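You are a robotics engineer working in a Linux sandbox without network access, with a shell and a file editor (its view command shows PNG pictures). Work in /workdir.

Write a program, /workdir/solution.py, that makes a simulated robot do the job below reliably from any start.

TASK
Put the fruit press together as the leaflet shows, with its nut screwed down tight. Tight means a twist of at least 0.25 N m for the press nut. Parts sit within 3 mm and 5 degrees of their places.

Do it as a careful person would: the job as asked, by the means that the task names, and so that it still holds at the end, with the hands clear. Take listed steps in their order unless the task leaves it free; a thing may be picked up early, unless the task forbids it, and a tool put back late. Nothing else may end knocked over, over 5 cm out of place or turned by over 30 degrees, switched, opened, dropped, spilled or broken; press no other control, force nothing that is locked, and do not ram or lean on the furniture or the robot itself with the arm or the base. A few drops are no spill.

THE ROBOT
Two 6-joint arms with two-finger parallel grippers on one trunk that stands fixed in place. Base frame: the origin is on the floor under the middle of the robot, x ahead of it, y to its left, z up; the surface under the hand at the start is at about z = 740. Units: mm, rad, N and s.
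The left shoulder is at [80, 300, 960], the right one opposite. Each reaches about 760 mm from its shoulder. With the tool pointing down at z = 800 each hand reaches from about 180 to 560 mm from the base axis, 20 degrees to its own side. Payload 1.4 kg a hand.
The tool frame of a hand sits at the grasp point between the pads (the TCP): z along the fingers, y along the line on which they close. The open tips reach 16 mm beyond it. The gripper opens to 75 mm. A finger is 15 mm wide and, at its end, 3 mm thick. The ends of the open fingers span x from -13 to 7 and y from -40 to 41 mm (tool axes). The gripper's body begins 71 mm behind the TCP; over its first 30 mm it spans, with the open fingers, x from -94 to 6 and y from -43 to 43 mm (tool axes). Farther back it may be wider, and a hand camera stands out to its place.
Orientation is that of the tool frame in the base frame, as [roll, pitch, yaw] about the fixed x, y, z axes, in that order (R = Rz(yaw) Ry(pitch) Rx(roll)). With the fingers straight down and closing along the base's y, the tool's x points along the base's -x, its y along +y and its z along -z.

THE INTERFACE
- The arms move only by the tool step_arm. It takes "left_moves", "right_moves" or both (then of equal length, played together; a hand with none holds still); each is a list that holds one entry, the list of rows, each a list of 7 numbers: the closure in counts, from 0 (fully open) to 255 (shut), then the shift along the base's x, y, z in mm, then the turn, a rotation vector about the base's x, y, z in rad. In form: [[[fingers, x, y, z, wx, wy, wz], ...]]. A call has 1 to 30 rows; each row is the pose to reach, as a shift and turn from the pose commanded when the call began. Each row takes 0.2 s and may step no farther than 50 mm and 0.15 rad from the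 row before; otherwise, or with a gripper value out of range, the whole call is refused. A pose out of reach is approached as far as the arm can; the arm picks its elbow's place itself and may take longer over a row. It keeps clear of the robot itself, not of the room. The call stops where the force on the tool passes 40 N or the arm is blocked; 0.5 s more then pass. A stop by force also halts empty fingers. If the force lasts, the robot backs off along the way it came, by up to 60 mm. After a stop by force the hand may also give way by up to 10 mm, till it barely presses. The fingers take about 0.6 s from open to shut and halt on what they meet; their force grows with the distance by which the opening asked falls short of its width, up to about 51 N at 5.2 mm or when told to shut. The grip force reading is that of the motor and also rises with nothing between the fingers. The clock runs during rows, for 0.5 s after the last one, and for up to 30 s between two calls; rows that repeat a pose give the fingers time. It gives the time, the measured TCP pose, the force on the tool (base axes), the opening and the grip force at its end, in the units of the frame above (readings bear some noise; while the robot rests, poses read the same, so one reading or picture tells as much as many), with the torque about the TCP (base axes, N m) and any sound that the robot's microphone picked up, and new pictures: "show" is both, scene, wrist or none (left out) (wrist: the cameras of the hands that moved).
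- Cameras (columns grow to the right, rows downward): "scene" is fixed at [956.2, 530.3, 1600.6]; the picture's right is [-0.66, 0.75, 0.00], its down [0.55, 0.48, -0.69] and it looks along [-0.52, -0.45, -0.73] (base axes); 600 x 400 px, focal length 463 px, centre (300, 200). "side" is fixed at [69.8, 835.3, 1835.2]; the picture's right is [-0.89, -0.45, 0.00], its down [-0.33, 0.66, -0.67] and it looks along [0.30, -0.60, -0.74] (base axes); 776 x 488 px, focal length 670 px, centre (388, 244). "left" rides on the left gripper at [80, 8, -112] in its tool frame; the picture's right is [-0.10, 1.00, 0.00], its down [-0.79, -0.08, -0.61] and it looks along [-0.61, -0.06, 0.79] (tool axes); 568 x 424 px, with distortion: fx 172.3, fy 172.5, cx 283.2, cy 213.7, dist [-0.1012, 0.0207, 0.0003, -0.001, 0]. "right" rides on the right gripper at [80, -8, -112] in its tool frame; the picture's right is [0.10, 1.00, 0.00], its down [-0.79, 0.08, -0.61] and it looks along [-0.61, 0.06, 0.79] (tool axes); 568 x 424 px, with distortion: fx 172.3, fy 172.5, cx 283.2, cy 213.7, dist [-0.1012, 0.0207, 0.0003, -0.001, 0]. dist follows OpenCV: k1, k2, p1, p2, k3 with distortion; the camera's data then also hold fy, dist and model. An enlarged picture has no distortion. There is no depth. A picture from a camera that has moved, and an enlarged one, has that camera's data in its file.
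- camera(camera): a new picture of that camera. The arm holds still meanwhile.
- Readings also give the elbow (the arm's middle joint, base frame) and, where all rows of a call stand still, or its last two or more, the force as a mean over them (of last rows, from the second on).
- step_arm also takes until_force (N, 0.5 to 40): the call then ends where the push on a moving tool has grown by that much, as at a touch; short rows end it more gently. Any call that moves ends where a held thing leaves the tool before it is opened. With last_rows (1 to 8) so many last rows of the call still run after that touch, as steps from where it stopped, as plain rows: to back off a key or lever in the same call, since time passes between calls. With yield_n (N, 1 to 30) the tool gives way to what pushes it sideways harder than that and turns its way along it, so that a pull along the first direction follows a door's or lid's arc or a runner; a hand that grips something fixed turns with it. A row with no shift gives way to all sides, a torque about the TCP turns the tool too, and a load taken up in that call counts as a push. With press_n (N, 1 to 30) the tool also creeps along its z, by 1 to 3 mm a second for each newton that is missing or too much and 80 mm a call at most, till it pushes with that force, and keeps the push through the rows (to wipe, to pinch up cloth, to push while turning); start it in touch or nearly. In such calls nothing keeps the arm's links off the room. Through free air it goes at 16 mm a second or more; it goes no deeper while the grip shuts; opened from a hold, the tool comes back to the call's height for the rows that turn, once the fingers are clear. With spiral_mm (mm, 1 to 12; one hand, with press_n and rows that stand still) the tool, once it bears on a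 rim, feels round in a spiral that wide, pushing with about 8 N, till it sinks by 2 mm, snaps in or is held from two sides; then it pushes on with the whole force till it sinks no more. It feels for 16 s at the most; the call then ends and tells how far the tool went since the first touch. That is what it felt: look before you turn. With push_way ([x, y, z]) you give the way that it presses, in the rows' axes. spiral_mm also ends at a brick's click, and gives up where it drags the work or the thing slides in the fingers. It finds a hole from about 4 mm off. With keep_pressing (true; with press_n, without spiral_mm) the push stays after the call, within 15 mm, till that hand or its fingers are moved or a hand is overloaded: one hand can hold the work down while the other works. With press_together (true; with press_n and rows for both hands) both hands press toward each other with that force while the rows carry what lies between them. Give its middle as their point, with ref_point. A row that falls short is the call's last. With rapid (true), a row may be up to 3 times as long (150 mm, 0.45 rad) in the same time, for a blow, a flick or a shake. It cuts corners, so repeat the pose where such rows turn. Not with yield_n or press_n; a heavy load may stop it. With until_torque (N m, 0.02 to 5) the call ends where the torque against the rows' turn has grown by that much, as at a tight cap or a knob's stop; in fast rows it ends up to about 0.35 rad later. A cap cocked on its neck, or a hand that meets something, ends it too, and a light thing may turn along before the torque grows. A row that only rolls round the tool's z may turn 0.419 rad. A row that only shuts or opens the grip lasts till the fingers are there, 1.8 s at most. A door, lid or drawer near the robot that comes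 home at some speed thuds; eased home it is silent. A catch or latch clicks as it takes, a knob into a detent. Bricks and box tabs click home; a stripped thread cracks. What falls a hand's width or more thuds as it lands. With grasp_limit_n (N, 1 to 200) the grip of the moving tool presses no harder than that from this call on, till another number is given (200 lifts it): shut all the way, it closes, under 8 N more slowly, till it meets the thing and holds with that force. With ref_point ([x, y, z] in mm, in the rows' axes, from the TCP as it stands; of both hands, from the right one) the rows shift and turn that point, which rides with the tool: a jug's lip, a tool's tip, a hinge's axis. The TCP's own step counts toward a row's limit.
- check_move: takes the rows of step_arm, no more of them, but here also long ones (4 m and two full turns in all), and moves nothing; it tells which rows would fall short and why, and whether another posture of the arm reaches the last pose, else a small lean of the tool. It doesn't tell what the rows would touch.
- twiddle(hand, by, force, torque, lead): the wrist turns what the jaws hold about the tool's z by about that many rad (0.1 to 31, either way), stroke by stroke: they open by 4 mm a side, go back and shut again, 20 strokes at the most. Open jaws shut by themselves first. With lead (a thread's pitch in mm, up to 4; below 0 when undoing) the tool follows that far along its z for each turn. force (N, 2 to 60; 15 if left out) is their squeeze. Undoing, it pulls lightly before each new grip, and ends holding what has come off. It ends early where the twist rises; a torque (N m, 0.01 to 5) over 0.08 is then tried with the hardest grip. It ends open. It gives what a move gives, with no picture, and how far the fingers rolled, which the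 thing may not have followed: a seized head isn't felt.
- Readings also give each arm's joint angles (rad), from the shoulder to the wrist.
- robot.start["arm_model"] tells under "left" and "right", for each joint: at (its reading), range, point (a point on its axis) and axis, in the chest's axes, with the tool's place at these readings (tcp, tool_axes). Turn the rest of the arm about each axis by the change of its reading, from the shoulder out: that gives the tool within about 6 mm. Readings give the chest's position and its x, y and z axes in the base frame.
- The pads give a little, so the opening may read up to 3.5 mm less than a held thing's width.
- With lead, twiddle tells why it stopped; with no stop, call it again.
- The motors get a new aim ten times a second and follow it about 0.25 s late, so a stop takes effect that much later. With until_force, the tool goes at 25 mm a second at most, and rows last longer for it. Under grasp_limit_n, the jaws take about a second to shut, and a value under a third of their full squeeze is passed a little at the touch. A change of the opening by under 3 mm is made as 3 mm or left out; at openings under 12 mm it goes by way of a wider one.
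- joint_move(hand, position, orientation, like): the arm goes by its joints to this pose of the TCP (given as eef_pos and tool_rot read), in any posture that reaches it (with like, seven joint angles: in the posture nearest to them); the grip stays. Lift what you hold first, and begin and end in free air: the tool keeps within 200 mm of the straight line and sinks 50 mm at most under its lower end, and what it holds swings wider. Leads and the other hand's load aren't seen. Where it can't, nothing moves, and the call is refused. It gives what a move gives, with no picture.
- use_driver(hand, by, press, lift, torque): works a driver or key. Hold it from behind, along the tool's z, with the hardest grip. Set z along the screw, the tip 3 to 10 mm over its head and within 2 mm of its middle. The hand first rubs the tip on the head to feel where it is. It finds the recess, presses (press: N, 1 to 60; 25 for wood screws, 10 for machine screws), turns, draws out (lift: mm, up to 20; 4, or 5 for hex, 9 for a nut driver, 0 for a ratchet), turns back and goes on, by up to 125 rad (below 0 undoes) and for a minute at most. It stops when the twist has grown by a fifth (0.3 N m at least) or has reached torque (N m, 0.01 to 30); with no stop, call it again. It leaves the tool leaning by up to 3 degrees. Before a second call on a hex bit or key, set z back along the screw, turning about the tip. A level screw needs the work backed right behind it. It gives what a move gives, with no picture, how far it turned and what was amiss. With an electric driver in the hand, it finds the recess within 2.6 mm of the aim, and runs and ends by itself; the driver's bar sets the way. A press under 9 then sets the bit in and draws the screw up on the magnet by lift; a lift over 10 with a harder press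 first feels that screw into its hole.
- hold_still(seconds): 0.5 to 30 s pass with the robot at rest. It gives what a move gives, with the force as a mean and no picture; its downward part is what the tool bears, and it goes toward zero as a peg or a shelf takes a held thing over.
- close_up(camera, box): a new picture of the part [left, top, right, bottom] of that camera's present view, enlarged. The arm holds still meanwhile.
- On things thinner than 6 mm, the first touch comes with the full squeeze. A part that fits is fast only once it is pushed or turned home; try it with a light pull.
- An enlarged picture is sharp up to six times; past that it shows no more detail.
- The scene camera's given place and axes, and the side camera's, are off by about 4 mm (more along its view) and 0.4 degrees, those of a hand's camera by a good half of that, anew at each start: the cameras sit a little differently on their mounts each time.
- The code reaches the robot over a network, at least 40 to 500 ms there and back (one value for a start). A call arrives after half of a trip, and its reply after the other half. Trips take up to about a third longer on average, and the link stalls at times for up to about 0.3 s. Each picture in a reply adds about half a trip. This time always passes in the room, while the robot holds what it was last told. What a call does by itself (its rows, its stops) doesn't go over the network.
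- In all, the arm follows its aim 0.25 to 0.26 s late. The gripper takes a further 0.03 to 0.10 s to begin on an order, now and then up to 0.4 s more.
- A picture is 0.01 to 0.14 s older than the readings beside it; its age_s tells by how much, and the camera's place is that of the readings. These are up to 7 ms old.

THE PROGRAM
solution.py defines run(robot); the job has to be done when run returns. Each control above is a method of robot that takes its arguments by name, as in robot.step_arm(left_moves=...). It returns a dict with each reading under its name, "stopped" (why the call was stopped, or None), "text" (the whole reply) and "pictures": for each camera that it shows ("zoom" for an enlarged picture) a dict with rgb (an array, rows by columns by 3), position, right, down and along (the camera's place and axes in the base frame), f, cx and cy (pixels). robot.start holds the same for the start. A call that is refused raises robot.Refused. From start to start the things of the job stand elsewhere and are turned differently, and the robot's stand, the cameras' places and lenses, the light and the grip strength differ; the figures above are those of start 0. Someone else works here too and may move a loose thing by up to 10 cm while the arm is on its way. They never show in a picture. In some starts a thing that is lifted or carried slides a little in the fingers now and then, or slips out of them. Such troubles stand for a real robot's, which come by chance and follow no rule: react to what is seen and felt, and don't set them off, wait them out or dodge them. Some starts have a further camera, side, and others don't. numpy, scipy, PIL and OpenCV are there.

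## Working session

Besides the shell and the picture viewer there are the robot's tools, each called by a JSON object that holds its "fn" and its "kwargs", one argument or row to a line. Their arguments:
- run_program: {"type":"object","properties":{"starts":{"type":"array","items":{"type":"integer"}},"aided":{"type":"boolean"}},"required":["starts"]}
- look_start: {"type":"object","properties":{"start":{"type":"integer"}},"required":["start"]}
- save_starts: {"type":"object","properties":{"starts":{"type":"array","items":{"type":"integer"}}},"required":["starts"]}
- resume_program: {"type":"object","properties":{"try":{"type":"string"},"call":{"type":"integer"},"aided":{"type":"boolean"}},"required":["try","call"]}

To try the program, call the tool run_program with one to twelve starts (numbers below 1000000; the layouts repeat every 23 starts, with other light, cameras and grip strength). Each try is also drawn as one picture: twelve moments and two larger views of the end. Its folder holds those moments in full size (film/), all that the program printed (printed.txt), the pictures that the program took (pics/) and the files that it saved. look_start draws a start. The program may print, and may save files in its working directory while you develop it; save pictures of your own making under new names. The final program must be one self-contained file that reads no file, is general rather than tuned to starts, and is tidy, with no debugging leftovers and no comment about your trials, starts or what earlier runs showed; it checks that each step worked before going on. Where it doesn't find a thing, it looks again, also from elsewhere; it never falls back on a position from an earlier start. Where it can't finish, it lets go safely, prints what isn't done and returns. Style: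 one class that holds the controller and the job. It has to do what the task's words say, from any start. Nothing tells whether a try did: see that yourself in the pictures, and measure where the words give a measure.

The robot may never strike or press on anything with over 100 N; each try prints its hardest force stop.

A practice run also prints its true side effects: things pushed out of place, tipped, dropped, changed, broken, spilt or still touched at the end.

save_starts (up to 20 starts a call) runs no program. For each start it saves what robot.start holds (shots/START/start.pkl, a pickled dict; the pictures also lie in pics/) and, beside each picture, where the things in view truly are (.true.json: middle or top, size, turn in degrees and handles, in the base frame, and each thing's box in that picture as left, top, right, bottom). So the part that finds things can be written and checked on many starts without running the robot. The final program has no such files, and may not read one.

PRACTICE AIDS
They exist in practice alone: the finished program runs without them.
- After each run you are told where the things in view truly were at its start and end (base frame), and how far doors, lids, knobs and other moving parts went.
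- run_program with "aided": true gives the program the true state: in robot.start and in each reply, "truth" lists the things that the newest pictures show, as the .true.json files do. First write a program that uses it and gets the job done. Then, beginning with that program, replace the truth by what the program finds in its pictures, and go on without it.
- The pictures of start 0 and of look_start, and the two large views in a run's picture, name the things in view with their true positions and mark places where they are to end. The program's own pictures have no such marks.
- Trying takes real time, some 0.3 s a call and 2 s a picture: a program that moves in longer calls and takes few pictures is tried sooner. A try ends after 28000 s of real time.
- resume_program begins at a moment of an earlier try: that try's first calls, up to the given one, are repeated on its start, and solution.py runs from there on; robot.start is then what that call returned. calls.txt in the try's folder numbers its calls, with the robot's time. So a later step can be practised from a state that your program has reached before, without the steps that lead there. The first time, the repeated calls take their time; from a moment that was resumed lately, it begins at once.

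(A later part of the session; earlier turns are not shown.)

```bash
cd /workdir && cat src/d_vision.py
```

```text
# ------------------------------------------------------------------------------------------------------ vision

def new_view(picture):
    """A picture as a pinhole view: colours, lens and the camera's pose."""
    rgb, f = picture['rgb'], picture['f']
    centre = np.array([picture['cx'], picture['cy']]) - 0.5
    if picture.get('dist') is not None:
        lens, straight = (np.array([[f, 0, centre[0]], [0, fy, centre[1]], [0, 0, 1]]) for fy in (picture['fy'], f))
        rgb = cv2.undistort(rgb, lens, np.array(picture['dist'], float), None, straight)
    axes = Rotation.from_matrix(np.column_stack([picture['right'], picture['down'], picture['along']])).as_matrix()
    return SimpleNamespace(rgb=cv2.GaussianBlur(rgb.astype(np.float32), (0, 0), 0.7), f=f, centre=centre,
                           size=np.array(rgb.shape[1::-1]), camera=pose(picture['position'], axes), slopes={},
                           screens=[])


def project(view, points):
    P = apply(inv(view.camera), points)
    return view.centre + view.f * P[..., :2] / np.maximum(P[..., 2:], 1e-3), P[..., 2]


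def sample(image, uv):
    flat = uv.reshape(-1, 2).astype(np.float32)
    padded = np.vstack([flat, np.zeros((1000 - len(flat) % 1000, 2), np.float32)]).reshape(-1, 1000, 2)
    got = cv2.remap(image, padded, None, cv2.INTER_LINEAR, borderMode=cv2.BORDER_REPLICATE)
    return got.reshape(-1, *image.shape[2:])[:len(flat)].reshape(uv.shape[:-1] + image.shape[2:])


def visible_edges(view, shape, T, others):
    """The marks of a shape at T that the view shows among other (shape, pose) pairs, each with its place in the
    picture, the way out across it, and the change of colour to be expected that way."""
    eye, R = view.camera[:3, 3], T[:3, :3]
    marks, looks = marks_from(shape, apply(inv(T), eye))
    P, tangent, n1, n2 = apply(T, marks[:, 0]), marks[:, 1] @ R.T, marks[:, 2] @ R.T, marks[:, 3] @ R.T
    ray = unit(P - eye)
    f1, f2 = -(n1 * ray).sum(1), -(n2 * ray).sum(1)
    swap = (f2 > f1)[:, None]
    n1, n2, f1, f2 = np.where(swap, n2, n1), np.where(swap, n1, n2), np.maximum(f1, f2), np.minimum(f1, f2)
    uv, depth = project(view, P)
    keep = (f1 > 0.02) & (depth > 20) & (uv > 4).all(1) & (uv < view.size - 5).all(1)
    keep &= (np.abs((tangent * ray).sum(1)) < 0.97) & (((n1 * n2).sum(1) < 0.8) | (f2 < 0))
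    index = np.nonzero(keep)[0]
    P, uv, tangent, n1, n2, f2, ray, looks = (a[keep] for a in (P, uv, tangent, n1, n2, f2, ray, looks))
    beyond = np.cross(tangent, n1)
    across = unit(np.cross(tangent, ray))
    across *= np.sign((across * beyond).sum(1) * (beyond * n2).sum(1))[:, None]
    aim = P + 0.5 * np.where((f2 > 0)[:, None], unit(n1 + n2), across) - eye
    length, aim = np.linalg.norm(aim, axis=1), unit(aim)
    reach = np.maximum((BENCH_Z - eye[2]) / np.minimum(aim[:, 2], -1e-6), length)
    normal, look = np.tile(UP, (len(P), 1)), np.full(len(P), BENCH)
    for other, S in [(shape, T)] + others + view.screens:
        t, n, seen = cast(other, (eye - S[:3, 3]) @ S[:3, :3], aim @ S[:3, :3])
        nearer = t < reach
        reach[nearer], normal[nearer], look[nearer] = t[nearer], n[nearer] @ S[:3, :3].T, seen[nearer]
    crease = f2 > 0.03
    normal[crease], look[crease] = n2[crease], looks[crease]
    change = LOOKS[look] - LOOKS[looks]
    change[:, 0] += 0.6 * (np.maximum(normal[:, 2], -0.3) - np.maximum(n1[:, 2], -0.3))
    strength = np.sqrt(change ** 2 @ TRUST)
    keep = (reach > length - np.where(crease, 0.3, 1.6)) & (strength > 0.2)
    index, P, uv, across, tangent, change, strength = (a[keep] for a in (index, P, uv, across, tangent, change, strength))
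    way = unit(project(view, P + 0.5 * tangent)[0] - uv)[:, ::-1] * [1, -1]
    way *= np.sign((way * (project(view, P + 0.5 * across)[0] - uv)).sum(1, keepdims=True))
    return SimpleNamespace(index=index, local=marks[index, 0], uv=uv, way=way,
                           weights=change * TRUST / (strength * (0.1 + 0.15 * strength))[:, None])


def pixel_motion(view, points, origin):
    """How points move in the picture (n x 2 x 6) when they are twisted about the origin."""
    Q = apply(inv(view.camera), points)
    slant = np.concatenate([np.tile(np.eye(2), (len(Q), 1, 1)), -(Q[:, :2] / Q[:, 2:])[..., None]], 2)
    shift = slant @ view.camera[:3, :3].T * (view.f / Q[:, 2])[:, None, None]
    return np.concatenate([shift, np.cross((points - origin)[:, None], shift)], 2)


def edge_peaks(view, edges, span):
    """Places within span pixels across each edge that show its change of colour, and how well (0 to 1)."""
    way = edges.way[:, None]
    line = edges.uv[:, None] + np.arange(-span - 2, span + 3)[:, None] * way
    colours = sum(sample(view.rgb, line + s * way[..., ::-1] * [1, -1]) for s in (-2, 0, 2)) / 3
    mean = cv2.blur(colours, (13, 1), borderType=cv2.BORDER_REPLICATE)[:, 1:-1] + 12
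    slope = np.einsum('nkc,nc->nk', (colours[:, 2:] - colours[:, :-2]) / mean, edges.weights @ CHANNELS)
    a, b, c = slope[:, :-2], slope[:, 1:-1], slope[:, 2:]
    places = np.arange(-span, span + 1) + np.clip(0.5 * (a - c) / np.minimum(a - 2 * b + c, -1e-6), -0.5, 0.5)
    return places, np.where((b >= a) & (b > c) & (b > 0.15), b ** 2 / (b ** 2 + 0.5), 0)


def nearest_peaks(places, scores, expected, spread):
    weights = scores * np.exp(-0.5 * ((places - expected[:, None]) / spread) ** 2)
    total = weights.sum(1)
    return (weights * places).sum(1) / np.maximum(total, 1e-9), total / (total + 0.15)


def agreement(view, edges, uv, blur):
    """For each placing uv (placings x marks x 2) of the edges, how well the blurred picture bears them out."""
    if blur not in view.slopes:
        shades = cv2.GaussianBlur(np.log(view.rgb + 12) @ CHANNELS.T.astype(np.float32), (0, 0), blur)
        view.slopes[blur] = [cv2.Sobel(shades, -1, 1 - k, k) * (blur / 8) for k in (0, 1)]
    slope = sum(np.einsum('pnc,nc->pn', sample(view.slopes[blur][k], uv), edges.weights * edges.way[:, k:k + 1])
                for k in (0, 1))
    slope = np.maximum(slope, 0) ** 2
    return (slope / (slope + 0.5)).mean(1)


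def thinned(edges, most):
    keep = np.linspace(0, len(edges.uv) - 1, min(most, len(edges.uv))).astype(int)
    return SimpleNamespace(**{key: value[keep] for key, value in vars(edges).items()})


def rough_fit(views, shape, T, cov, others):
    """The likeliest pose of a shape within its doubt, by trying many in ever narrower rounds."""
    root = np.linalg.cholesky(cov)
    seen = [(view, thinned(visible_edges(view, shape, T, others), 200)) for view in views]
    seen = [(view, e, pixel_motion(view, apply(T, e.local), T[:3, 3]) @ root) for view, e in seen if len(e.uv) > 5]
    if not seen:
        return T
    pixels = np.concatenate([motion.reshape(-1, 6) for _, _, motion in seen])
    power, ways = np.linalg.eigh(pixels.T @ pixels * 2 / len(pixels))
    power = np.sqrt(np.maximum(power, 1e-9))
    rng = np.random.default_rng(0)
    best = np.zeros((1, 6))
    for blur, reach in ((8, np.inf), (4, 8), (2, 4)) if power.max() > 16 else ((4, np.inf), (2, 4)):
        draws = rng.normal(size=(3000 if reach == np.inf else 1200, 6)) * np.minimum(1.3, reach / power) @ ways.T
        draws = np.vstack([best, best[rng.integers(len(best), size=len(draws))] + draws])
        scores = sum(agreement(view, e, e.uv + np.einsum('nak,pk->pna', motion, draws), blur)
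                     for view, e, motion in seen) / len(seen) - 0.003 * (draws ** 2).sum(1)
        best = draws[np.argsort(-scores)[:20]]
    return twist(T, root @ best[0])


def fit(views, shape, prior, cov, others, rough=True):
    """Fits a shape to the edges in the views. Gives its pose, what the edges tell about that pose (information), the
    share of its marks that they bear out (support) and the count of those in view."""
    T = rough_fit(views, shape, prior, cov, others) if rough else prior
    stiffness = np.linalg.inv(cov)
    information, support = np.zeros((6, 6)), np.zeros(0)
    for span, spreads in ((12, (5, 4, 3)), (7, (3, 2, 2)), (4, (1.5, 1.2, 1.2, 1.2))):
        seen = [(view, visible_edges(view, shape, T, others)) for view in views]
        seen = [(view, e, edge_peaks(view, e, span)) for view, e in seen if len(e.uv) > 3]
        for spread in np.repeat(spreads, 2) if seen else ():
            rows, misses, support = [], [], []
            for view, e, peaks in seen:
                points = apply(T, e.local)
                expected = ((project(view, points)[0] - e.uv) * e.way).sum(1)
                found, weight = nearest_peaks(*peaks, expected, spread)
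                rows.append(np.einsum('na,nak->nk', e.way, pixel_motion(view, points, T[:3, 3])))
                misses.append(found - expected)
                support.append(weight)
            rows, misses, support = np.vstack(rows), np.concatenate(misses), np.concatenate(support)
            weighted = rows.T * support / (2 * spread) ** 2
            information = weighted @ rows
            T = twist(T, np.linalg.solve(information + stiffness, 1.3 * weighted @ misses - stiffness @ offset(T, prior)))
    return SimpleNamespace(pose=T, information=information, support=support.sum() / (len(support) + 3),
                           count=len(support))


def in_frame(view, points):
    uv, depth = project(view, points)
    return (depth > 20) & (uv > 0).all(-1) & (uv < view.size).all(-1)


def colour_match(view, shape, T, shifts):
    """For each shift of a shape, the share of its solids at which the view shows their colour."""
    probes = slice(None, None, len(shape.looks) // 12 + 1)
    tints = LOOKS[shape.looks, 1:][probes]
    seen = sample(view.tints, project(view, apply(T, packed(shape)[1][probes]) + shifts[:, None])[0])
    return (np.linalg.norm(seen - tints, axis=2) < np.maximum(0.65 * np.linalg.norm(tints, axis=1), 0.22)).mean(1)


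def search(views, part, rest, places, most):
    """Likely poses of a part that rests (a pose on the bench) at any turn near one of the places, the best first."""
    count = int(np.ceil(2 * np.pi * part.size / part.turns / 15))
    cells = np.unique(places // 180, axis=0, return_inverse=True)[1].ravel()
    for view in views:
        view.tints = cv2.blur(np.log(view.rgb + 8) @ CHANNELS[1:].T.astype(np.float32), (3, 3))
        view.tints -= np.median(sample(view.tints, project(view, places)[0]), 0).clip(-0.15, 0.15)
    found = []
    for cell, yaw in product(np.unique(cells), 2 * np.pi / part.turns * np.arange(count) / count):
        T, shifts = standing(yaw=yaw) @ rest, places[cells == cell]
        scores = np.zeros(len(shifts))
        for view in views:
            match = colour_match(view, part.shape, T, shifts) * in_frame(view, apply(T, part.middle) + shifts)
            keep = match > 0.55
            if keep.any():
                near = shifts[keep].mean(0)
                edges = thinned(visible_edges(view, part.shape, shifted(T, near), []), 90)
                if len(edges.uv) > 10:
                    blur = np.clip(round(4 * view.f / np.linalg.norm(near - view.camera[:3, 3])), 2, 8)
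                    uv = project(view, apply(T, edges.local) + shifts[keep][:, None])[0]
                    scores[keep] += agreement(view, edges, uv, blur) * match[keep]
        found += [(scores[i], shifted(T, shifts[i])) for i in np.argsort(-scores)[:6] if scores[i] > 0]
    poses = []
    for score, T in sorted(found, key=lambda item: -item[0]):
        if len(poses) < most and all(np.linalg.norm(offset(T, other) * [1, 1, 1, 50, 50, 50]) > 16 for other in poses):
            poses.append(T)
    return poses
```

```bash
cd /workdir && cat src/e_job.py
```

```text
# --------------------------------------------------------------------------------------------------------- job

HOVER, LIFT = 40.0, 30.0  # over a grip: where the hand looks from, and how far it lifts straight up
GAP_TO_TAKE, GAP_TO_LEAVE = 14.0, 8.0  # how much wider than a part the fingers open
GOOD = 2.6  # the merit of a grip that needs no better
FOUND, SURE = 0.42, 0.58  # the least support of a fit that is believed: where a thing is expected, and elsewhere


class PressAssembler:
    """Drives the arms and cameras, and puts the press together. A step that fails raises RuntimeError."""

    def __init__(self, robot):
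        self.robot = robot
        self.errors = np.r_[np.zeros(9), ARM_TYPICAL, ARM_TYPICAL]
        self.cov = np.diag(np.r_[30, 30, 0.1, [4] * 3, [0.005] * 3, ARM_SPREAD, ARM_SPREAD] ** 2)
        self.arms = {hand: SimpleNamespace(closure=0, bias=np.zeros(6), held=None, hold=None, astray=True) for hand in SIDE}
        self.read(robot.start)
        self.lenses = {name: robot.start['pictures'][name] for name in ('scene', *SIDE)}
        self.mounts = {name: new_view(lens).camera for name, lens in self.lenses.items()}
        for hand, arm in self.arms.items():
            arm.aim = arm.read
            self.mounts[hand] = inv(arm.read) @ self.mounts[hand]
        self.things, self.base, self.bench, self.working = [], None, None, None

    # ---- state

    def read(self, reply):
        for hand, arm in self.arms.items():
            arm.read = pose(reply[hand + '_eef_pos'], Rotation.from_euler('xyz', reply[hand + '_tool_rot']).as_matrix())
            arm.joints, arm.opening = inverse(hand, arm.read), reply[hand + '_opening']
            arm.force = np.array(reply[hand + '_ft_force'])

    def load(self, hand):
        held = self.arms[hand].held
        return held.part.mass if held else 0.0

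    def tool(self, hand, errors=None):
        """Where the tool truly is."""
        arm, errors = self.arms[hand], self.errors if errors is None else errors
        return true_tool(hand, arm.joints, inverse(hand, arm.aim), self.load(hand), errors[ARM[hand]])

    def posture(self, hand):
        return inverse(hand, self.tool(hand))

    def room(self, hand, q):
        return room(q - self.errors[ARM[hand]][:6])

    def add(self, part, T):
        self.things.append(SimpleNamespace(part=part, pose=T, placed=False, lost=False))
        return self.things[-1]

    def move_held(self):
        for hand, arm in self.arms.items():
            if arm.held:
                arm.held.pose = self.tool(hand) @ arm.hold

    def shapes(self, but=None):
        return [(thing.part.shape, thing.pose) for thing in self.things if thing is not but and not thing.lost]

    def obstacles(self, but=None):
        things = [(thing.part.solid, thing.pose) for thing in self.things if thing is not but and not thing.lost]
        return things + [(TRUNK, standing(z=BENCH_Z))]

    # ---- moving

    def play(self, hand, aims, **options):
        """Sends the arm through the aims. Gives the reason why it was stopped, if it was."""
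        arm, before, stopped = self.arms[hand], self.arms[hand].read, None
        aims = [T for a, b in zip([arm.aim] + aims, aims) for T in between(a, b, 48, 0.145)]
        for first in range(0, len(aims), 30):
            rows = [[arm.closure, *offset(T, arm.aim).tolist()] for T in aims[first:first + 30]]
            reply = self.robot.step_arm(**{hand + '_moves': [rows]}, **options)
            self.read(reply)
            stopped = reply['stopped']
            arm.aim = arm.read if stopped else aims[first:first + 30][-1]
            if stopped:
                arm.astray = True
                break
        rest = np.arange(len(self.errors))[ARM[hand]][REST]
        kept = np.exp(-np.linalg.norm(arm.read[:3, 3] - before[:3, 3]) / 100)
        self.errors[rest] *= kept
        self.cov[rest] *= kept
        self.cov[:, rest] *= kept
        self.cov[rest, rest] += (1 - kept ** 2) * ARM_SPREAD[REST] ** 2
        self.move_held()
        return stopped

    def follow(self, hand, postures, push=(0, 0, 0), free=True):
        """Leads the tool through true postures, one a row, making up for the arm's errors, its lag and its load.
        push: a force to be put on what the tool meets. free: the way is clear, so a miss tells of a bias."""
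        arm, errors, load = self.arms[hand], self.errors[ARM[hand]], self.load(hand)
        last, travel, aims = self.posture(hand), 0, []
        for q in postures:
            last, travel, reading = q, 0.6 * travel + q - last, q - errors[:6]
            for _ in range(2):
                reading = reading + q - inverse(hand, true_tool(hand, reading, reading, load, errors))
            point = apply(forward(hand, q), apply(arm.hold, arm.held.part.middle) if arm.held else PAD)
            give = joint_torques(hand, q, point, push - load * GRAVITY) / STIFFNESS
            aim = reading + LAG * travel / (np.abs(travel) + LAG_ONSET) + give + arm.bias
            aims.append(forward(hand, aim.clip(JOINT_LOW, JOINT_HIGH)))
        stopped = self.play(hand, aims)
        if arm.held and arm.opening < arm.width - 2.5:
            thing, arm.held = arm.held, None
            thing.lost = True
            raise RuntimeError(f'the {thing.part.name} slipped out of the fingers')
        if stopped:
            raise RuntimeError(f'the {hand} arm was stopped: {stopped}')
        if free:
            arm.bias = (arm.bias + 0.3 * (postures[-1] - self.posture(hand)).clip(-0.02, 0.02)).clip(-0.04, 0.04)

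    def glide(self, hand, T, pace=10.0, **options):
        """Moves the tool straight to a pose, by pace mm a row."""
        self.follow(hand, inverse(hand, np.array(between(self.tool(hand), T, pace, 0.05))), **options)

    def servo(self, hand, T, point, tolerance):
        """Glides to a pose again and again, till a point in the tool's frame has got there."""
        for _ in range(6):
            miss = apply(self.tool(hand), point) - apply(T, point)
            if np.linalg.norm(miss * [1, 1, 0.6]) < tolerance:
                return
            self.glide(hand, T)
        if np.linalg.norm(miss) > 4 + tolerance:
            raise RuntimeError(f'the {hand} hand does not get to its aim')

    def set_fingers(self, hand, opening):
        """Notes the opening for the rows to come."""
        self.arms[hand].closure = int(np.clip(round(255 * (1 - opening / 75)), 0, 255))

    def move_fingers(self, hand, opening):
        self.set_fingers(hand, opening)
        self.play(hand, [self.arms[hand].aim] * 2)

    def hazard(self, hand, ways):
        """For straight ways in joint space (ways x steps x 6): their cost, and the clearance at each step."""
        arm = self.arms[hand]
        balls = gripper_balls(round(max(arm.opening, 75 * (1 - arm.closure / 255))))
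        if arm.held:
            balls = np.vstack([balls, level(apply(arm.hold, arm.held.part.skin), 0.5)])
        centres = placed_balls(forward(hand, ways.reshape(-1, 6)), balls)
        clear = clearance(centres, balls[:, 3], self.obstacles(arm.held)).reshape(ways.shape[:2])
        cost = 1 + np.maximum(22 - clear, 0) ** 2 / 25 + 150 * np.maximum(2 - clear, 0)
        if self.base:
            zone = clearance(centres, balls[:, 3], [(LEAFLET_ZONE, self.base.pose)]).reshape(ways.shape[:2])
            cost += np.maximum(10 - zone, 0) / 4
        return cost.mean(1) * np.linalg.norm((ways[:, -1] - ways[:, 0]) * LEVERS, axis=1), clear

    def exits(self, hand, q):
        """The cheapest ways out of a posture into the open: (cost, posture) pairs."""
        sideways = [r * about(2, yaw)[:, 0] for r in (45, 100) for yaw in np.arange(8) * np.pi / 4]
        shifts = np.array([side + up * UP for side in [np.zeros(3)] + sideways for up in (0, 45)])
        ends = inverse(hand, shifted(forward(hand, q), shifts))
        ends = np.vstack([ends - [0, back, 0, 0, 0, 0] for back in (0, 0.1, 0.2, 0.35)])[1:]
        ends = ends[self.room(hand, ends) > 0.02]
        costs, clear = self.hazard(hand, np.linspace(q, ends, 9, axis=1))
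        best = np.argsort(costs + 25 * (30 - clear[:, -1]))[:6]
        high = np.argsort(costs - 3 * forward(hand, ends)[:, 2, 3])[:4]
        return [(0.0, q)] + [(costs[i], ends[i]) for i in {*best, *high}]

    def route(self, hand, goal):
        """Postures, one a row, that lead to the goal well clear of everything, and slowly where it is tight."""
        start = self.posture(hand)

        def line(a, b):
            return np.linspace(a, b, int(np.linalg.norm((b - a) * LEVERS) / 12) + 2)

        options = []
        for (out, a), (back, b) in product(self.exits(hand, start), self.exits(hand, goal)):
            for middle in ([], [(a + b) / 2 - [0, 0.25, -0.1, 0, 0, 0]], [(a + b) / 2 - [0, 0.5, -0.4, 0, 0, 0]]):
                corners = np.array([a, *middle, b])
                if not middle or self.room(hand, middle[0]) > 0:
                    options.append((out + back + np.linalg.norm(np.diff(corners, axis=0) * LEVERS, axis=1).sum(),
                                    out + back, corners))
        least, best = np.inf, None
        for bound, cost, corners in sorted(options, key=lambda option: option[0])[:150]:
            if bound > 0.9 * least:
                break
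            cost += sum(self.hazard(hand, line(a, b)[None])[0][0] for a, b in zip(corners, corners[1:]))
            if cost < least:
                least, best = cost, [start, *corners, goal]
        way = np.vstack([line(a, b) for a, b in zip(best, best[1:])])
        steps = np.linalg.norm(np.diff(way, axis=0) * LEVERS, axis=1)
        gone = np.r_[0, np.cumsum(steps)]
        pace = np.minimum(1.6 * self.hazard(hand, way[None])[1][0], 12 + 0.5 * np.minimum(gone, gone[-1] - gone)).clip(8, 42)
        rows = np.r_[0, np.cumsum(steps / pace[1:])]
        return np.column_stack([np.interp(np.linspace(0, rows[-1], int(rows[-1]) + 2)[1:], rows, q) for q in way.T])

    def travel(self, hand, T):
        """Takes the tool to a pose, after parking the other arm."""
        if self.working not in (None, hand):
            self.park(self.working)
        self.working = hand
        self.find_aim(hand)
        self.follow(hand, self.route(hand, inverse(hand, T)))

    def find_aim(self, hand):
        """Sets the commanded pose anew where it isn't known, as at the start and after a stop."""
        arm = self.arms[hand]
        if arm.astray:
            T = forward(hand, (arm.joints - [0, 0.02, 0, 0, 0, 0]).clip(JOINT_LOW + 0.03, JOINT_HIGH - 0.03))
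            self.read(self.robot.joint_move(hand=hand, position=T[:3, 3].tolist(),
                                            orientation=Rotation.from_matrix(T[:3, :3]).as_euler('xyz').tolist()))
            arm.aim, arm.astray = T, False

    def park(self, hand):
        """Folds an arm away to its side, where it hides the least from the scene camera."""
        eye = self.mounts['scene'][:3, 3]
        rays = unit(self.work_area(60) - eye)
        postures = [np.array([SIDE[hand] * turn, -0.05, 1.65, 1.4, 0, 0]) for turn in (0.9, 1.3, 1.7, 2.1)]
        hidden = [np.isfinite(cast(arm_shape(hand, q), eye, rays)[0]).mean() + 0.02 * abs(q[0]) for q in postures]
        self.find_aim(hand)
        self.follow(hand, self.route(hand, postures[np.argmin(hidden)]))
        self.working = None

    # ---- seeing

    def camera_pose(self, camera, errors):
        if camera == 'scene':
            return twist(self.mounts[camera], errors[SCENE])
        seat = errors[ARM[camera]][SEAT]
        return self.tool(camera, errors) @ self.mounts[camera] @ pose(seat[:3], rot(seat[3:]))

    def look(self, camera, points):
        """An enlarged view of the points."""
        lens, T = self.lenses[camera], self.camera_pose(camera, self.errors)
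        size, P = np.array(lens['rgb'].shape[1::-1]), apply(inv(T), points)
        slant = P[:, :2] / np.maximum(P[:, 2], 0.5 * np.linalg.norm(P[:, :2], axis=1))[:, None]
        k1, k2 = lens.get('dist', (0, 0))[:2]
        off_axis = (slant ** 2).sum(1, keepdims=True)
        uv = ([lens['cx'], lens['cy']] + lens['f'] * slant * (1 + k1 * off_axis + k2 * off_axis ** 2)).clip(0, size)
        half = size / 2 * np.clip(((np.ptp(uv, axis=0) + 10) / size).max(), 1 / 6, 0.9)
        middle = ((uv.min(0) + uv.max(0)) / 2).clip(half, size - half)
        box = np.r_[middle - half, middle + half].tolist()
        view = new_view(self.robot.close_up(camera=camera, box=box)['pictures']['zoom'])
        view.name, view.camera = camera, T
        for hand, arm in self.arms.items():
            view.screens.append((gripper_shape(round(arm.opening)), self.tool(hand)))
            if hand != camera:
                view.screens.append((arm_shape(hand, self.posture(hand)), np.eye(4)))
        return view

    def press_pose(self, errors):
        return standing(errors[0], errors[1], BENCH_Z, errors[2])

    def learn(self, view, shape, place, others):
        """Fits a landmark, whose pose place() gives, and corrects the errors by it, as a Kalman filter does."""
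        taken = np.r_[PRESS, ARM.get(view.name, SCENE)]

        def seen(errors):
            return view.camera @ inv(self.camera_pose(view.name, errors)) @ place(errors)

        def slopes(errors):
            here, J = seen(errors), np.zeros((6, len(errors)))
            for i in taken:
                J[:, i] = offset(seen(errors + 1e-5 * (np.arange(len(errors)) == i)), here) / 1e-5
            return here, J, J @ self.cov @ J.T + doubt(0.15, 0.15, 0.0005, 0.0005)

        here, J, spread = slopes(self.errors)
        found = fit([view], shape, here, spread, others)
        if found.support < FOUND or found.count < 30:
            return False
        errors = self.errors
        for again in (False, True, True):
            if again:
                here, J, spread = slopes(errors)
            errors = self.errors + self.cov @ J.T @ np.linalg.solve(spread, offset(found.pose, here) + J @ (errors - self.errors))
        gain = J @ self.cov
        self.cov = self.cov - gain.T @ found.information @ np.linalg.solve(np.eye(6) + spread @ found.information, gain)
        self.cov = (self.cov + self.cov.T) / 2
        change = self.press_pose(errors) @ inv(self.press_pose(self.errors))
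        self.errors = errors
        for thing in self.things:
            thing.pose = change @ thing.pose
        self.move_held()
        view.camera = self.camera_pose(view.name, errors)
        return True

    def look_at_press(self, hand, points):
        """Views of the points from the hand and from the scene camera, each set right by the base in it."""
        base = apply(self.base.pose, BASE.skin)
        near = base[np.linalg.norm((base - points.mean(0))[:, :2], axis=1) < 85]
        views = []
        for camera, landmark in (('scene', base), (hand, near)):
            views.append(self.look(camera, np.vstack([points, landmark])))
            self.learn(views[-1], BASE.shape, self.press_pose, self.shapes(self.base))
        for view in views:
            view.camera = self.camera_pose(view.name, self.errors)
        return views

    def work_area(self, step):
        """Places on the bench where things may be: around the press, or before the robot till that is found."""
        if self.base:
            return apply(self.base.pose, level(np.mgrid[-230:290:step, -480:480:step].reshape(2, -1).T, 0))
        return level(np.mgrid[300:720:step, -500:600:step].reshape(2, -1).T, BENCH_Z)

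    def viewpoint(self, hand, target, distance, slant, swing):
        """A tool pose whose camera sees the target from about so far, so much off the vertical, and so far round."""
        bearing = np.arctan2(*(target - SHOULDER[hand])[1::-1])
        wishes = np.array(list(product(distance * np.array([1, 1.15, 1.3, 1.6, 2]), np.arange(0.2, 1.2, 0.1),
                                       swing * np.array([1, 0.7, 0.4, 0]))))
        far, slants, swings = wishes.T
        eyes = target - far[:, None] * tool_turn(bearing + swings, slants)[:, :, 2]
        R = tool_turn(bearing + swings, slants - 0.15)
        tools = pose(eyes - R @ self.mounts[hand][:3, 3], R)
        balls = gripper_balls(75)
        fine = (self.room(hand, inverse(hand, tools)) > 0.12) & (tools[:, 2, 3] > BENCH_Z + 165)
        fine &= clearance(placed_balls(tools, balls), balls[:, 3], self.obstacles()) > 25
        if not fine.any():
            raise RuntimeError(f'the {hand} hand finds no place to look from')
        misfit = np.abs((wishes - [distance, slant, swing]) / [150, 0.4, 0.6]).sum(1)
        return tools[np.argmin(np.where(fine, misfit, np.inf))]

    def nearest_hand(self, points):
        return min(SIDE, key=lambda hand: np.linalg.norm(points.mean(0) - SHOULDER[hand]))

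    def find(self, part, sights, count=1):
        """Up to count poses at which a part stands on the bench. sights: pairs of views and places that they show."""
        fits = []
        for views, places in sights:
            places = places[clearance(places[:, None] + 6 * UP, np.zeros(1), self.obstacles()) > 3]
            for T in search(views, part, pose(-part.middle * [1, 1, 0]), places, 3 + 3 * count):
                each = [fit([view], part.shape, T, doubt(5, 2, 0.008, 0.1), self.shapes(), rough=False) for view in views]
                counts = np.array([found.count for found in each])
                best = max(each, key=lambda found: found.support * np.sqrt(found.count))
                support = np.array([found.support for found in each]) @ counts / (counts.sum() + 10)
                fits.append(((support + best.support) / 2, standing(*best.pose[:2, 3], BENCH_Z, yaw_of(best.pose))))
        poses = []
        for support, T in sorted(fits, key=lambda item: -item[0]):
            inside = apply(T, np.vstack([part.skin, (part.skin + part.middle) / 2]))[None] + 3 * UP
            free = clearance(inside, np.zeros(inside.shape[1]), self.obstacles() + [(part.solid, S) for S in poses])[0] > -4
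            if len(poses) < count and support > SURE and free and all(np.linalg.norm(offset(T, S)[:3]) > 20 for S in poses):
                poses.append(T)
        return poses

    def view_from_above(self, hand, points, slant, swing):
        self.set_fingers(hand, 75)
        self.travel(hand, self.viewpoint(hand, points.mean(0), 250 + 0.3 * np.ptp(points, axis=0).max(), slant, swing))
        return self.look(hand, points)

    def find_base(self):
        for camera in ('scene', 'left', 'right'):
            area = self.work_area(8)
            view = self.look(camera, area) if camera == 'scene' else self.view_from_above(camera, area, 0.6, 0)
            for T in self.find(BASE, [([view], area)]):
                view = self.look(camera, apply(T, 1.3 * BASE.skin))
                found = max((fit([view], BASE.shape, S, doubt(4, 4, 0.02, 0.05), []) for S in likes(T, 30)),
                            key=lambda found: found.support)
                self.errors[PRESS] = *found.pose[:2, 3], yaw_of(found.pose)
                if self.learn(view, BASE.shape, self.press_pose, []):
                    self.base = self.add(BASE, self.press_pose(self.errors))
                    return
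        raise RuntimeError('the base is not to be found')

    def calibrate(self, hand):
        """Learns an arm's errors from views of the base from several sides, and of its own fingers."""
        self.set_fingers(hand, 40)
        learnt = 0
        for distance, slant, swing in ((330, 0.6, 0), (300, 0.5, 0.7), (280, 0.8, -0.7), (300, 0.4, -0.3), (350, 0.8, 0.3)):
            self.travel(hand, self.viewpoint(hand, apply(self.base.pose, 60 * UP), distance, slant, swing))
            view = self.look(hand, apply(self.base.pose, (1.1 if learnt else 1.4) * BASE.skin))
            learnt += self.learn(view, BASE.shape, self.press_pose, self.shapes(self.base))
            if learnt == 3:
                return
        raise RuntimeError(f'the {hand} camera does not make out the base')

    def learn_fingers(self, hand):
        fingers = gripper_shape(round(self.arms[hand].opening))
        view = self.look(hand, apply(self.tool(hand), fingers.marks[:, 0]))
        view.screens = []
        self.learn(view, fingers, lambda errors: self.tool(hand, errors), self.shapes())
```

```bash
cd /workdir && cat src/f_job.py
```

```text
    def survey(self):
        """Finds the stands and all loose parts, on either side of the press."""
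        area = self.work_area(7)
        local = apply(inv(self.base.pose), area)
        sides = [local[:, 1] >= 0, local[:, 1] < 0]
        if self.working:
            self.park(self.working)
        overviews = [self.look('scene', np.vstack([area[side], area[side] + 100 * UP])) for side in sides]
        wanted = [[loaded(*STANDS[0]), 2], [BLOCK, 2], [PLATE, 2], [loaded(*STANDS[1]), 1], [NUT, 1], [COLLAR, 1], [HOOP, 1]]
        for zone, slant, swing in ((local[:, 0] < 90, 0.3, 0), (local[:, 0] > -50, 0.6, 0), (local[:, 0] < 0, 0.3, 0.6),
                                   (local[:, 0] > -150, 0.5, -0.6)):
            sights = []
            for overview, side in sorted(zip(overviews, sides), key=lambda pair: self.nearest_hand(area[pair[1]]) != self.working):
                view = self.view_from_above(self.nearest_hand(area[side]), area[side & zone], slant, swing)
                self.learn(view, BASE.shape, self.press_pose, self.shapes(self.base))
                sights.append(([overview, view], area[side]))
            for overview in overviews:
                overview.camera = self.camera_pose('scene', self.errors)
            for entry in wanted:
                part, count = entry
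                for T in self.find(part, sights, count) if count else ():
                    entry[1] -= 1
                    for piece, place in getattr(part, 'pieces', [(part, np.eye(4))]):
                        self.add(piece, T @ place)
            if not any(count for _, count in wanted):
                self.bench = np.vstack([apply(thing.pose, thing.part.skin) for thing in self.things])
                return
        raise RuntimeError('not to be found: ' + ', '.join(part.name for part, count in wanted if count))

    def hunt(self, thing):
        """Looks for a thing that isn't where it was, near that place first."""
        area = self.work_area(5)
        distances = np.linalg.norm((area - apply(thing.pose, thing.part.middle))[:, :2], axis=1)
        for radius, slant, swing in ((130, 0.35, 0), (130, 0.6, 0.7), (220, 0.4, -0.7), (400, 0.4, 0), (1000, 0.5, 0.4)):
            places = area[distances < radius]
            view = self.view_from_above(self.nearest_hand(places), places, slant, swing)
            for T in self.find(thing.part, [([view, self.look('scene', places)], places)]):
                thing.pose, thing.lost = T, False
                return
        raise RuntimeError(f'the {thing.part.name} is lost')

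    # ---- planning

    def rate(self, hand, part, poses, shifts, gap, obstacles):
        """The merit of each grip on a part (0 where it won't do), in the best of its like poses, and that pose. The
        tool has to reach each of the shifts from there, with the fingers that much wider than the part."""
        stops = [shifted(poses[:, None] @ part.grips.tools, shift) for shift in [np.zeros(3), *shifts]]
        spare = np.min([self.room(hand, inverse(hand, T)) for T in stops], 0)
        clear = np.full(spare.shape, -np.inf)
        for width in np.unique(part.grips.widths):
            chosen, balls = (spare > 0.03) & (part.grips.widths == width), gripper_balls(width + gap)
            for T in stops:
                least = clearance(placed_balls(T[chosen], balls), balls[:, 3], obstacles, 6)
                clear[chosen] = least if T is stops[0] else np.minimum(clear[chosen], least)
                chosen &= clear > -1
        merit = 1.5 + np.minimum(spare / 0.2, 1) + 1.5 * np.clip(clear / 5, -1, 1) - part.grips.costs / 2
        merit = np.where(clear > -0.5, merit, 0)
        return SimpleNamespace(hand=hand, merit=merit.max(0), poses=poses[merit.argmax(0)], shifts=shifts)

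    def ways_to_take(self, thing, T):
        return [self.rate(hand, thing.part, likes(T, thing.part.turns), [HOVER * UP], GAP_TO_TAKE, self.obstacles(thing))
                for hand in SIDE]

    def ways_to_leave(self, part, T, approach, but):
        return [self.rate(hand, part, likes(T, part.fits), approach @ T[:3, :3].T, GAP_TO_LEAVE, self.obstacles(but))
                for hand in SIDE]

    def best_plan(self, thing, takes, leaves):
        """The best hand and grip that serve both to take a thing and to leave it."""
        merits = np.array([np.sqrt(take.merit * leave.merit) + 0.1 * (take.hand == self.working) * (take.merit * leave.merit > 0)
                           for take, leave in zip(takes, leaves)])
        side, grip = np.unravel_index(merits.argmax(), merits.shape)
        return SimpleNamespace(thing=thing, hand=takes[side].hand, merit=merits.max(), start=takes[side].poses[grip],
                               end=inv(self.base.pose) @ leaves[side].poses[grip], shifts=leaves[side].shifts, final=False,
                               tool=thing.part.grips.tools[grip], width=thing.part.grips.widths[grip])

    def choose(self, part, places):
        """A plan to bring a loose part to the first of the places, such that the other ones find parts too."""
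        loose = [thing for thing in self.things if thing.part is part and not thing.placed]
        astray = [thing for thing in loose if self.in_press(thing.pose)]
        takes = [self.ways_to_take(thing, thing.pose) for thing in loose]
        leaves = [self.ways_to_leave(part, self.base.pose @ place, part.approach, (astray or [None])[0]) for place in places]
        plans = [[self.best_plan(thing, take, leave) for thing, take in zip(loose, takes)] for leave in leaves]
        merits = np.array([[plan.merit for plan in row] for row in plans])
        merits[0] = 2 * merits[0] + [20 * any(thing is other for other in astray) for thing in loose]
        chosen = linear_sum_assignment(merits, maximize=True)[1][0]
        plan = plans[0][chosen]
        plan.final = True
        return plan if plan.merit > GOOD else self.relay(plan, takes[chosen], leaves[0])

    def in_press(self, T):
        return np.linalg.norm((T - self.base.pose)[:2, 3]) < 125 and T[2, 3] > BENCH_Z + 35

    def spots(self, thing):
        """Where a thing may be set down for a while, the nearest first, each with its approach."""
        for stand, part, slots in STANDS:
            if part is thing.part:
                poses = [other.pose @ slot for other in self.things if other.part is stand for slot in slots]
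                taken = [other.pose for other in self.things if other.part is part and other is not thing]
                return [(T, part.approach) for T in poses if all(np.linalg.norm((T - S)[:3, 3]) > 20 for S in taken)]
        part, here = thing.part, apply(thing.pose, thing.part.middle)
        outline = cv2.convexHull(self.bench[:, :2].astype(np.float32))
        places = level(here[:2] + np.mgrid[-280:281:35, -280:281:35].reshape(2, -1).T, BENCH_Z)
        places = [p for p in places[np.argsort(np.linalg.norm(places - here, axis=1))]
                  if cv2.pointPolygonTest(outline, tuple(p[:2]), True) > 25]
        yaws = np.arange(0, 2 * np.pi / part.turns, np.pi / 6)
        poses = np.array([standing(*p, yaw) @ pose(-part.middle * [1, 1, 0]) for p in places for yaw in yaws])
        skins = placed_balls(poses, part.skin) + 25 * UP
        clear = np.minimum(*(clearance(skins - down * UP * (skins[..., 2:] > BENCH_Z + 40), np.zeros(len(part.skin)),
                                       self.obstacles(thing)) for down in (0, 20)))
        return [(T, np.array([25 * UP, 6 * UP])) for T in poses[clear > 12]]

    def relay(self, direct, takes, leaves):
        """A plan that sets a thing down where a hand can take it on to its place, if that beats the direct plan."""
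        thing, best, merit = direct.thing, direct, direct.merit + 0.4
        for count, (T, approach) in enumerate(self.spots(thing)):
            first = self.best_plan(thing, takes, self.ways_to_leave(thing.part, T, approach, thing))
            if first.merit > merit:
                both = min(first.merit, self.best_plan(thing, self.ways_to_take(thing, T), leaves).merit)
                if both > merit:
                    best, merit = first, both
            if merit > min(GOOD + 0.8 - count / 60, max(leave.merit.max() for leave in leaves) - 0.3) and best.merit > 0:
                break
        if best.merit == 0:
            raise RuntimeError(f'no hand can bring the {thing.part.name} to its place')
        return best

    # ---- handling

    def take(self, plan):
        """Grips a thing and lifts it."""
        hand, thing, arm = plan.hand, plan.thing, self.arms[plan.hand]
        thing.pose = plan.start
        self.set_fingers(hand, plan.width + GAP_TO_TAKE)
        self.travel(hand, shifted(thing.pose @ plan.tool, HOVER * UP))
        skin = apply(thing.pose, thing.part.skin)
        view = self.look(hand, np.vstack([skin + shift for shift in 14 * np.vstack([np.eye(3), -np.eye(3)])]))
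        found = fit([view], thing.part.shape, thing.pose, doubt(4, 1.5, 0.01, 0.06), self.shapes(thing))
        if found.support < FOUND:
            thing.lost = True
            raise RuntimeError(f'the {thing.part.name} is not where it was')
        thing.pose = found.pose
        T = thing.pose @ plan.tool
        self.servo(hand, shifted(T, (HOVER - 8) * UP), PAD, 3)
        self.glide(hand, shifted(T, 3 * UP))
        self.servo(hand, T, PAD, 1.5)
        self.move_fingers(hand, 0)
        if not plan.width - 4.5 < arm.opening < plan.width + 3:
            thing.lost = True
            raise RuntimeError(f'the fingers missed the {thing.part.name}')
        # Closing centres the part and squares it to the pads; the rest of the tool's miss stays in the hold.
        miss = offset(inv(T @ pose(PAD)) @ self.tool(hand) @ pose(PAD), np.eye(4)) * [1, 0, 1, 0, 1, 0]
        arm.held, arm.width = thing, arm.opening
        arm.hold = pose(PAD) @ inv(twist(np.eye(4), miss)) @ inv(plan.tool @ pose(PAD))
        skins = apply(thing.pose, thing.part.skin) + np.arange(2, LIFT + 1, 2)[:, None, None] * UP
        headroom = clearance(skins, np.zeros(skins.shape[1]), [(BASE.solid, self.base.pose)])
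        tight = headroom < np.minimum(headroom[0] - 1, 1.9)
        self.glide(hand, shifted(self.tool(hand), (max(2 * tight.argmax() - 3, 4) if tight.any() else LIFT) * UP), 8)

    def examine_hold(self, hand):
        """Measures how the held thing lies in the fingers."""
        arm = self.arms[hand]
        thing = arm.held
        points = apply(thing.pose, thing.part.skin)
        views = self.look_at_press(hand, points) if self.in_press(thing.pose) else [self.look(hand, points)]
        T = self.tool(hand)
        lever = np.eye(6)
        lever[:3, 3:] = np.cross(arm.hold[:3, 3] - PAD, np.eye(3))
        for slide in (2.5, 8):
            spread = np.kron(np.eye(2), T[:3, :3]) @ lever * [slide, 0.8, slide, 0.02, 0.025 * slide, 0.02]
            found = fit(views, thing.part.shape, thing.pose, spread @ spread.T, self.shapes(thing))
            if found.support > FOUND:
                arm.hold, thing.pose = inv(T) @ found.pose, found.pose
                return
        raise RuntimeError(f'the {thing.part.name} is not seen in the fingers')

    def height_over(self, hand, target):
        return self.arms[hand].held.pose[2, 3] - target[2, 3]

    def jiggle(self, hand, T, force):
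        """Presses down and feels round in a small spiral."""
        turns = np.linspace(0, 4 * np.pi, 17)
        circle = about(2, turns)[..., 0] * (2.5 * np.sin(turns / 4) ** 0.5)[:, None].clip(0)
        self.follow(hand, inverse(hand, shifted(T, circle)), push=-force * UP, free=False)

    def lower(self, hand, target, height):
        """Lowers the held thing from that height into its guides. Tells whether it went home."""
        T = target @ inv(self.arms[hand].hold)
        for stage in [height - 11, -2.5] if height > 15 else [-2.5]:
            self.glide(hand, shifted(T, stage * UP), 5, free=False)
            forces = [3, 6, 9]
            while self.height_over(hand, target) > max(stage, 0) + 3:
                if not forces:
                    return False
                self.jiggle(hand, shifted(T, (self.height_over(hand, target) - 2) * UP), forces.pop(0))
        return True

    def leave(self, hand):
        """Eases the arm, opens the fingers and draws them up."""
        arm = self.arms[hand]
        arm.held = None
        self.follow(hand, [self.posture(hand)], free=False)
        self.move_fingers(hand, max(arm.opening + GAP_TO_LEAVE + 2, 13))
        self.glide(hand, shifted(self.tool(hand), LIFT * UP))

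    def put(self, plan):
        """Brings the held thing to the plan's end and leaves it there."""
        hand, arm, drop = plan.hand, self.arms[plan.hand], plan.thing.part.drop * plan.final

        def tool_at(shift):
            return shifted(self.base.pose @ plan.end, shift) @ inv(arm.hold)

        self.travel(hand, tool_at(plan.shifts[0]))
        for _ in range(3):
            self.examine_hold(hand)
            self.servo(hand, tool_at(plan.shifts[-1] + 4 * UP), arm.hold[:3, 3], 2.5)
            self.servo(hand, tool_at(plan.shifts[-1]), arm.hold[:3, 3], 1.0)
            if self.lower(hand, shifted(self.base.pose @ plan.end, drop * UP), plan.shifts[-1][2] - drop):
                self.leave(hand)
                plan.thing.pose = shifted(plan.thing.pose, -drop * UP)
                return
            self.glide(hand, tool_at(plan.shifts[-1] + 6 * UP))
        raise RuntimeError(f'the {plan.thing.part.name} does not go into its place')

    def sits(self, plan):
        """Looks whether the thing just left sits in its place."""
        thing, part = plan.thing, plan.thing.part
        views = self.look_at_press(plan.hand, apply(thing.pose, part.skin))
        found = fit(views, part.shape, thing.pose, doubt(2, 3, 0.03, 0.04), self.shapes(thing))
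        thing.pose, thing.lost = found.pose, found.support < FOUND
        miss = offset(found.pose @ pose(part.middle), self.base.pose @ plan.end @ pose(part.middle))
        turn = miss[3:] if part.fits < 10 else miss[3:5]
        return not thing.lost and np.linalg.norm(miss[:3]) < 2.6 and np.linalg.norm(turn) < np.radians(4)

    def recover(self):
        """Frees the working hand after a step has failed."""
        hand = self.working
        if self.arms[hand].held:
            raise RuntimeError('still holding')
        self.move_fingers(hand, self.arms[hand].opening + GAP_TO_LEAVE + 2)
        self.glide(hand, shifted(self.tool(hand), LIFT * UP))

    # ---- the job

    def prepare(self):
        for hand in SIDE:
            self.find_aim(hand)
            self.follow(hand, np.linspace(self.posture(hand), self.posture(hand) - [0, 0.25, 0, 0, 0, 0], 5)[1:])
            self.park(hand)
        self.find_base()
        for hand in SIDE:
            self.calibrate(hand)
            self.learn_fingers(hand)
        self.survey()

    def do_step(self, number):
        part = STEPS[number][0]
        places = [place for other, place in STEPS[number:] if other is part]
        for _ in range(7):
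            for thing in self.things:
                if thing.lost:
                    self.hunt(thing)
            plan = self.choose(part, places)
            try:
                self.take(plan)
                self.put(plan)
                if plan.final and (part is NUT or self.sits(plan)):
                    plan.thing.placed = True
                    return
            except RuntimeError as trouble:
                print(f'{trouble}; trying again')
                self.recover()
        raise RuntimeError(f'the {part.name} does not stay in its place')

    def assemble(self):
        self.prepare()
        for number in range(len(STEPS)):
            self.do_step(number)


def run(robot):
    PressAssembler(robot).assemble()
```

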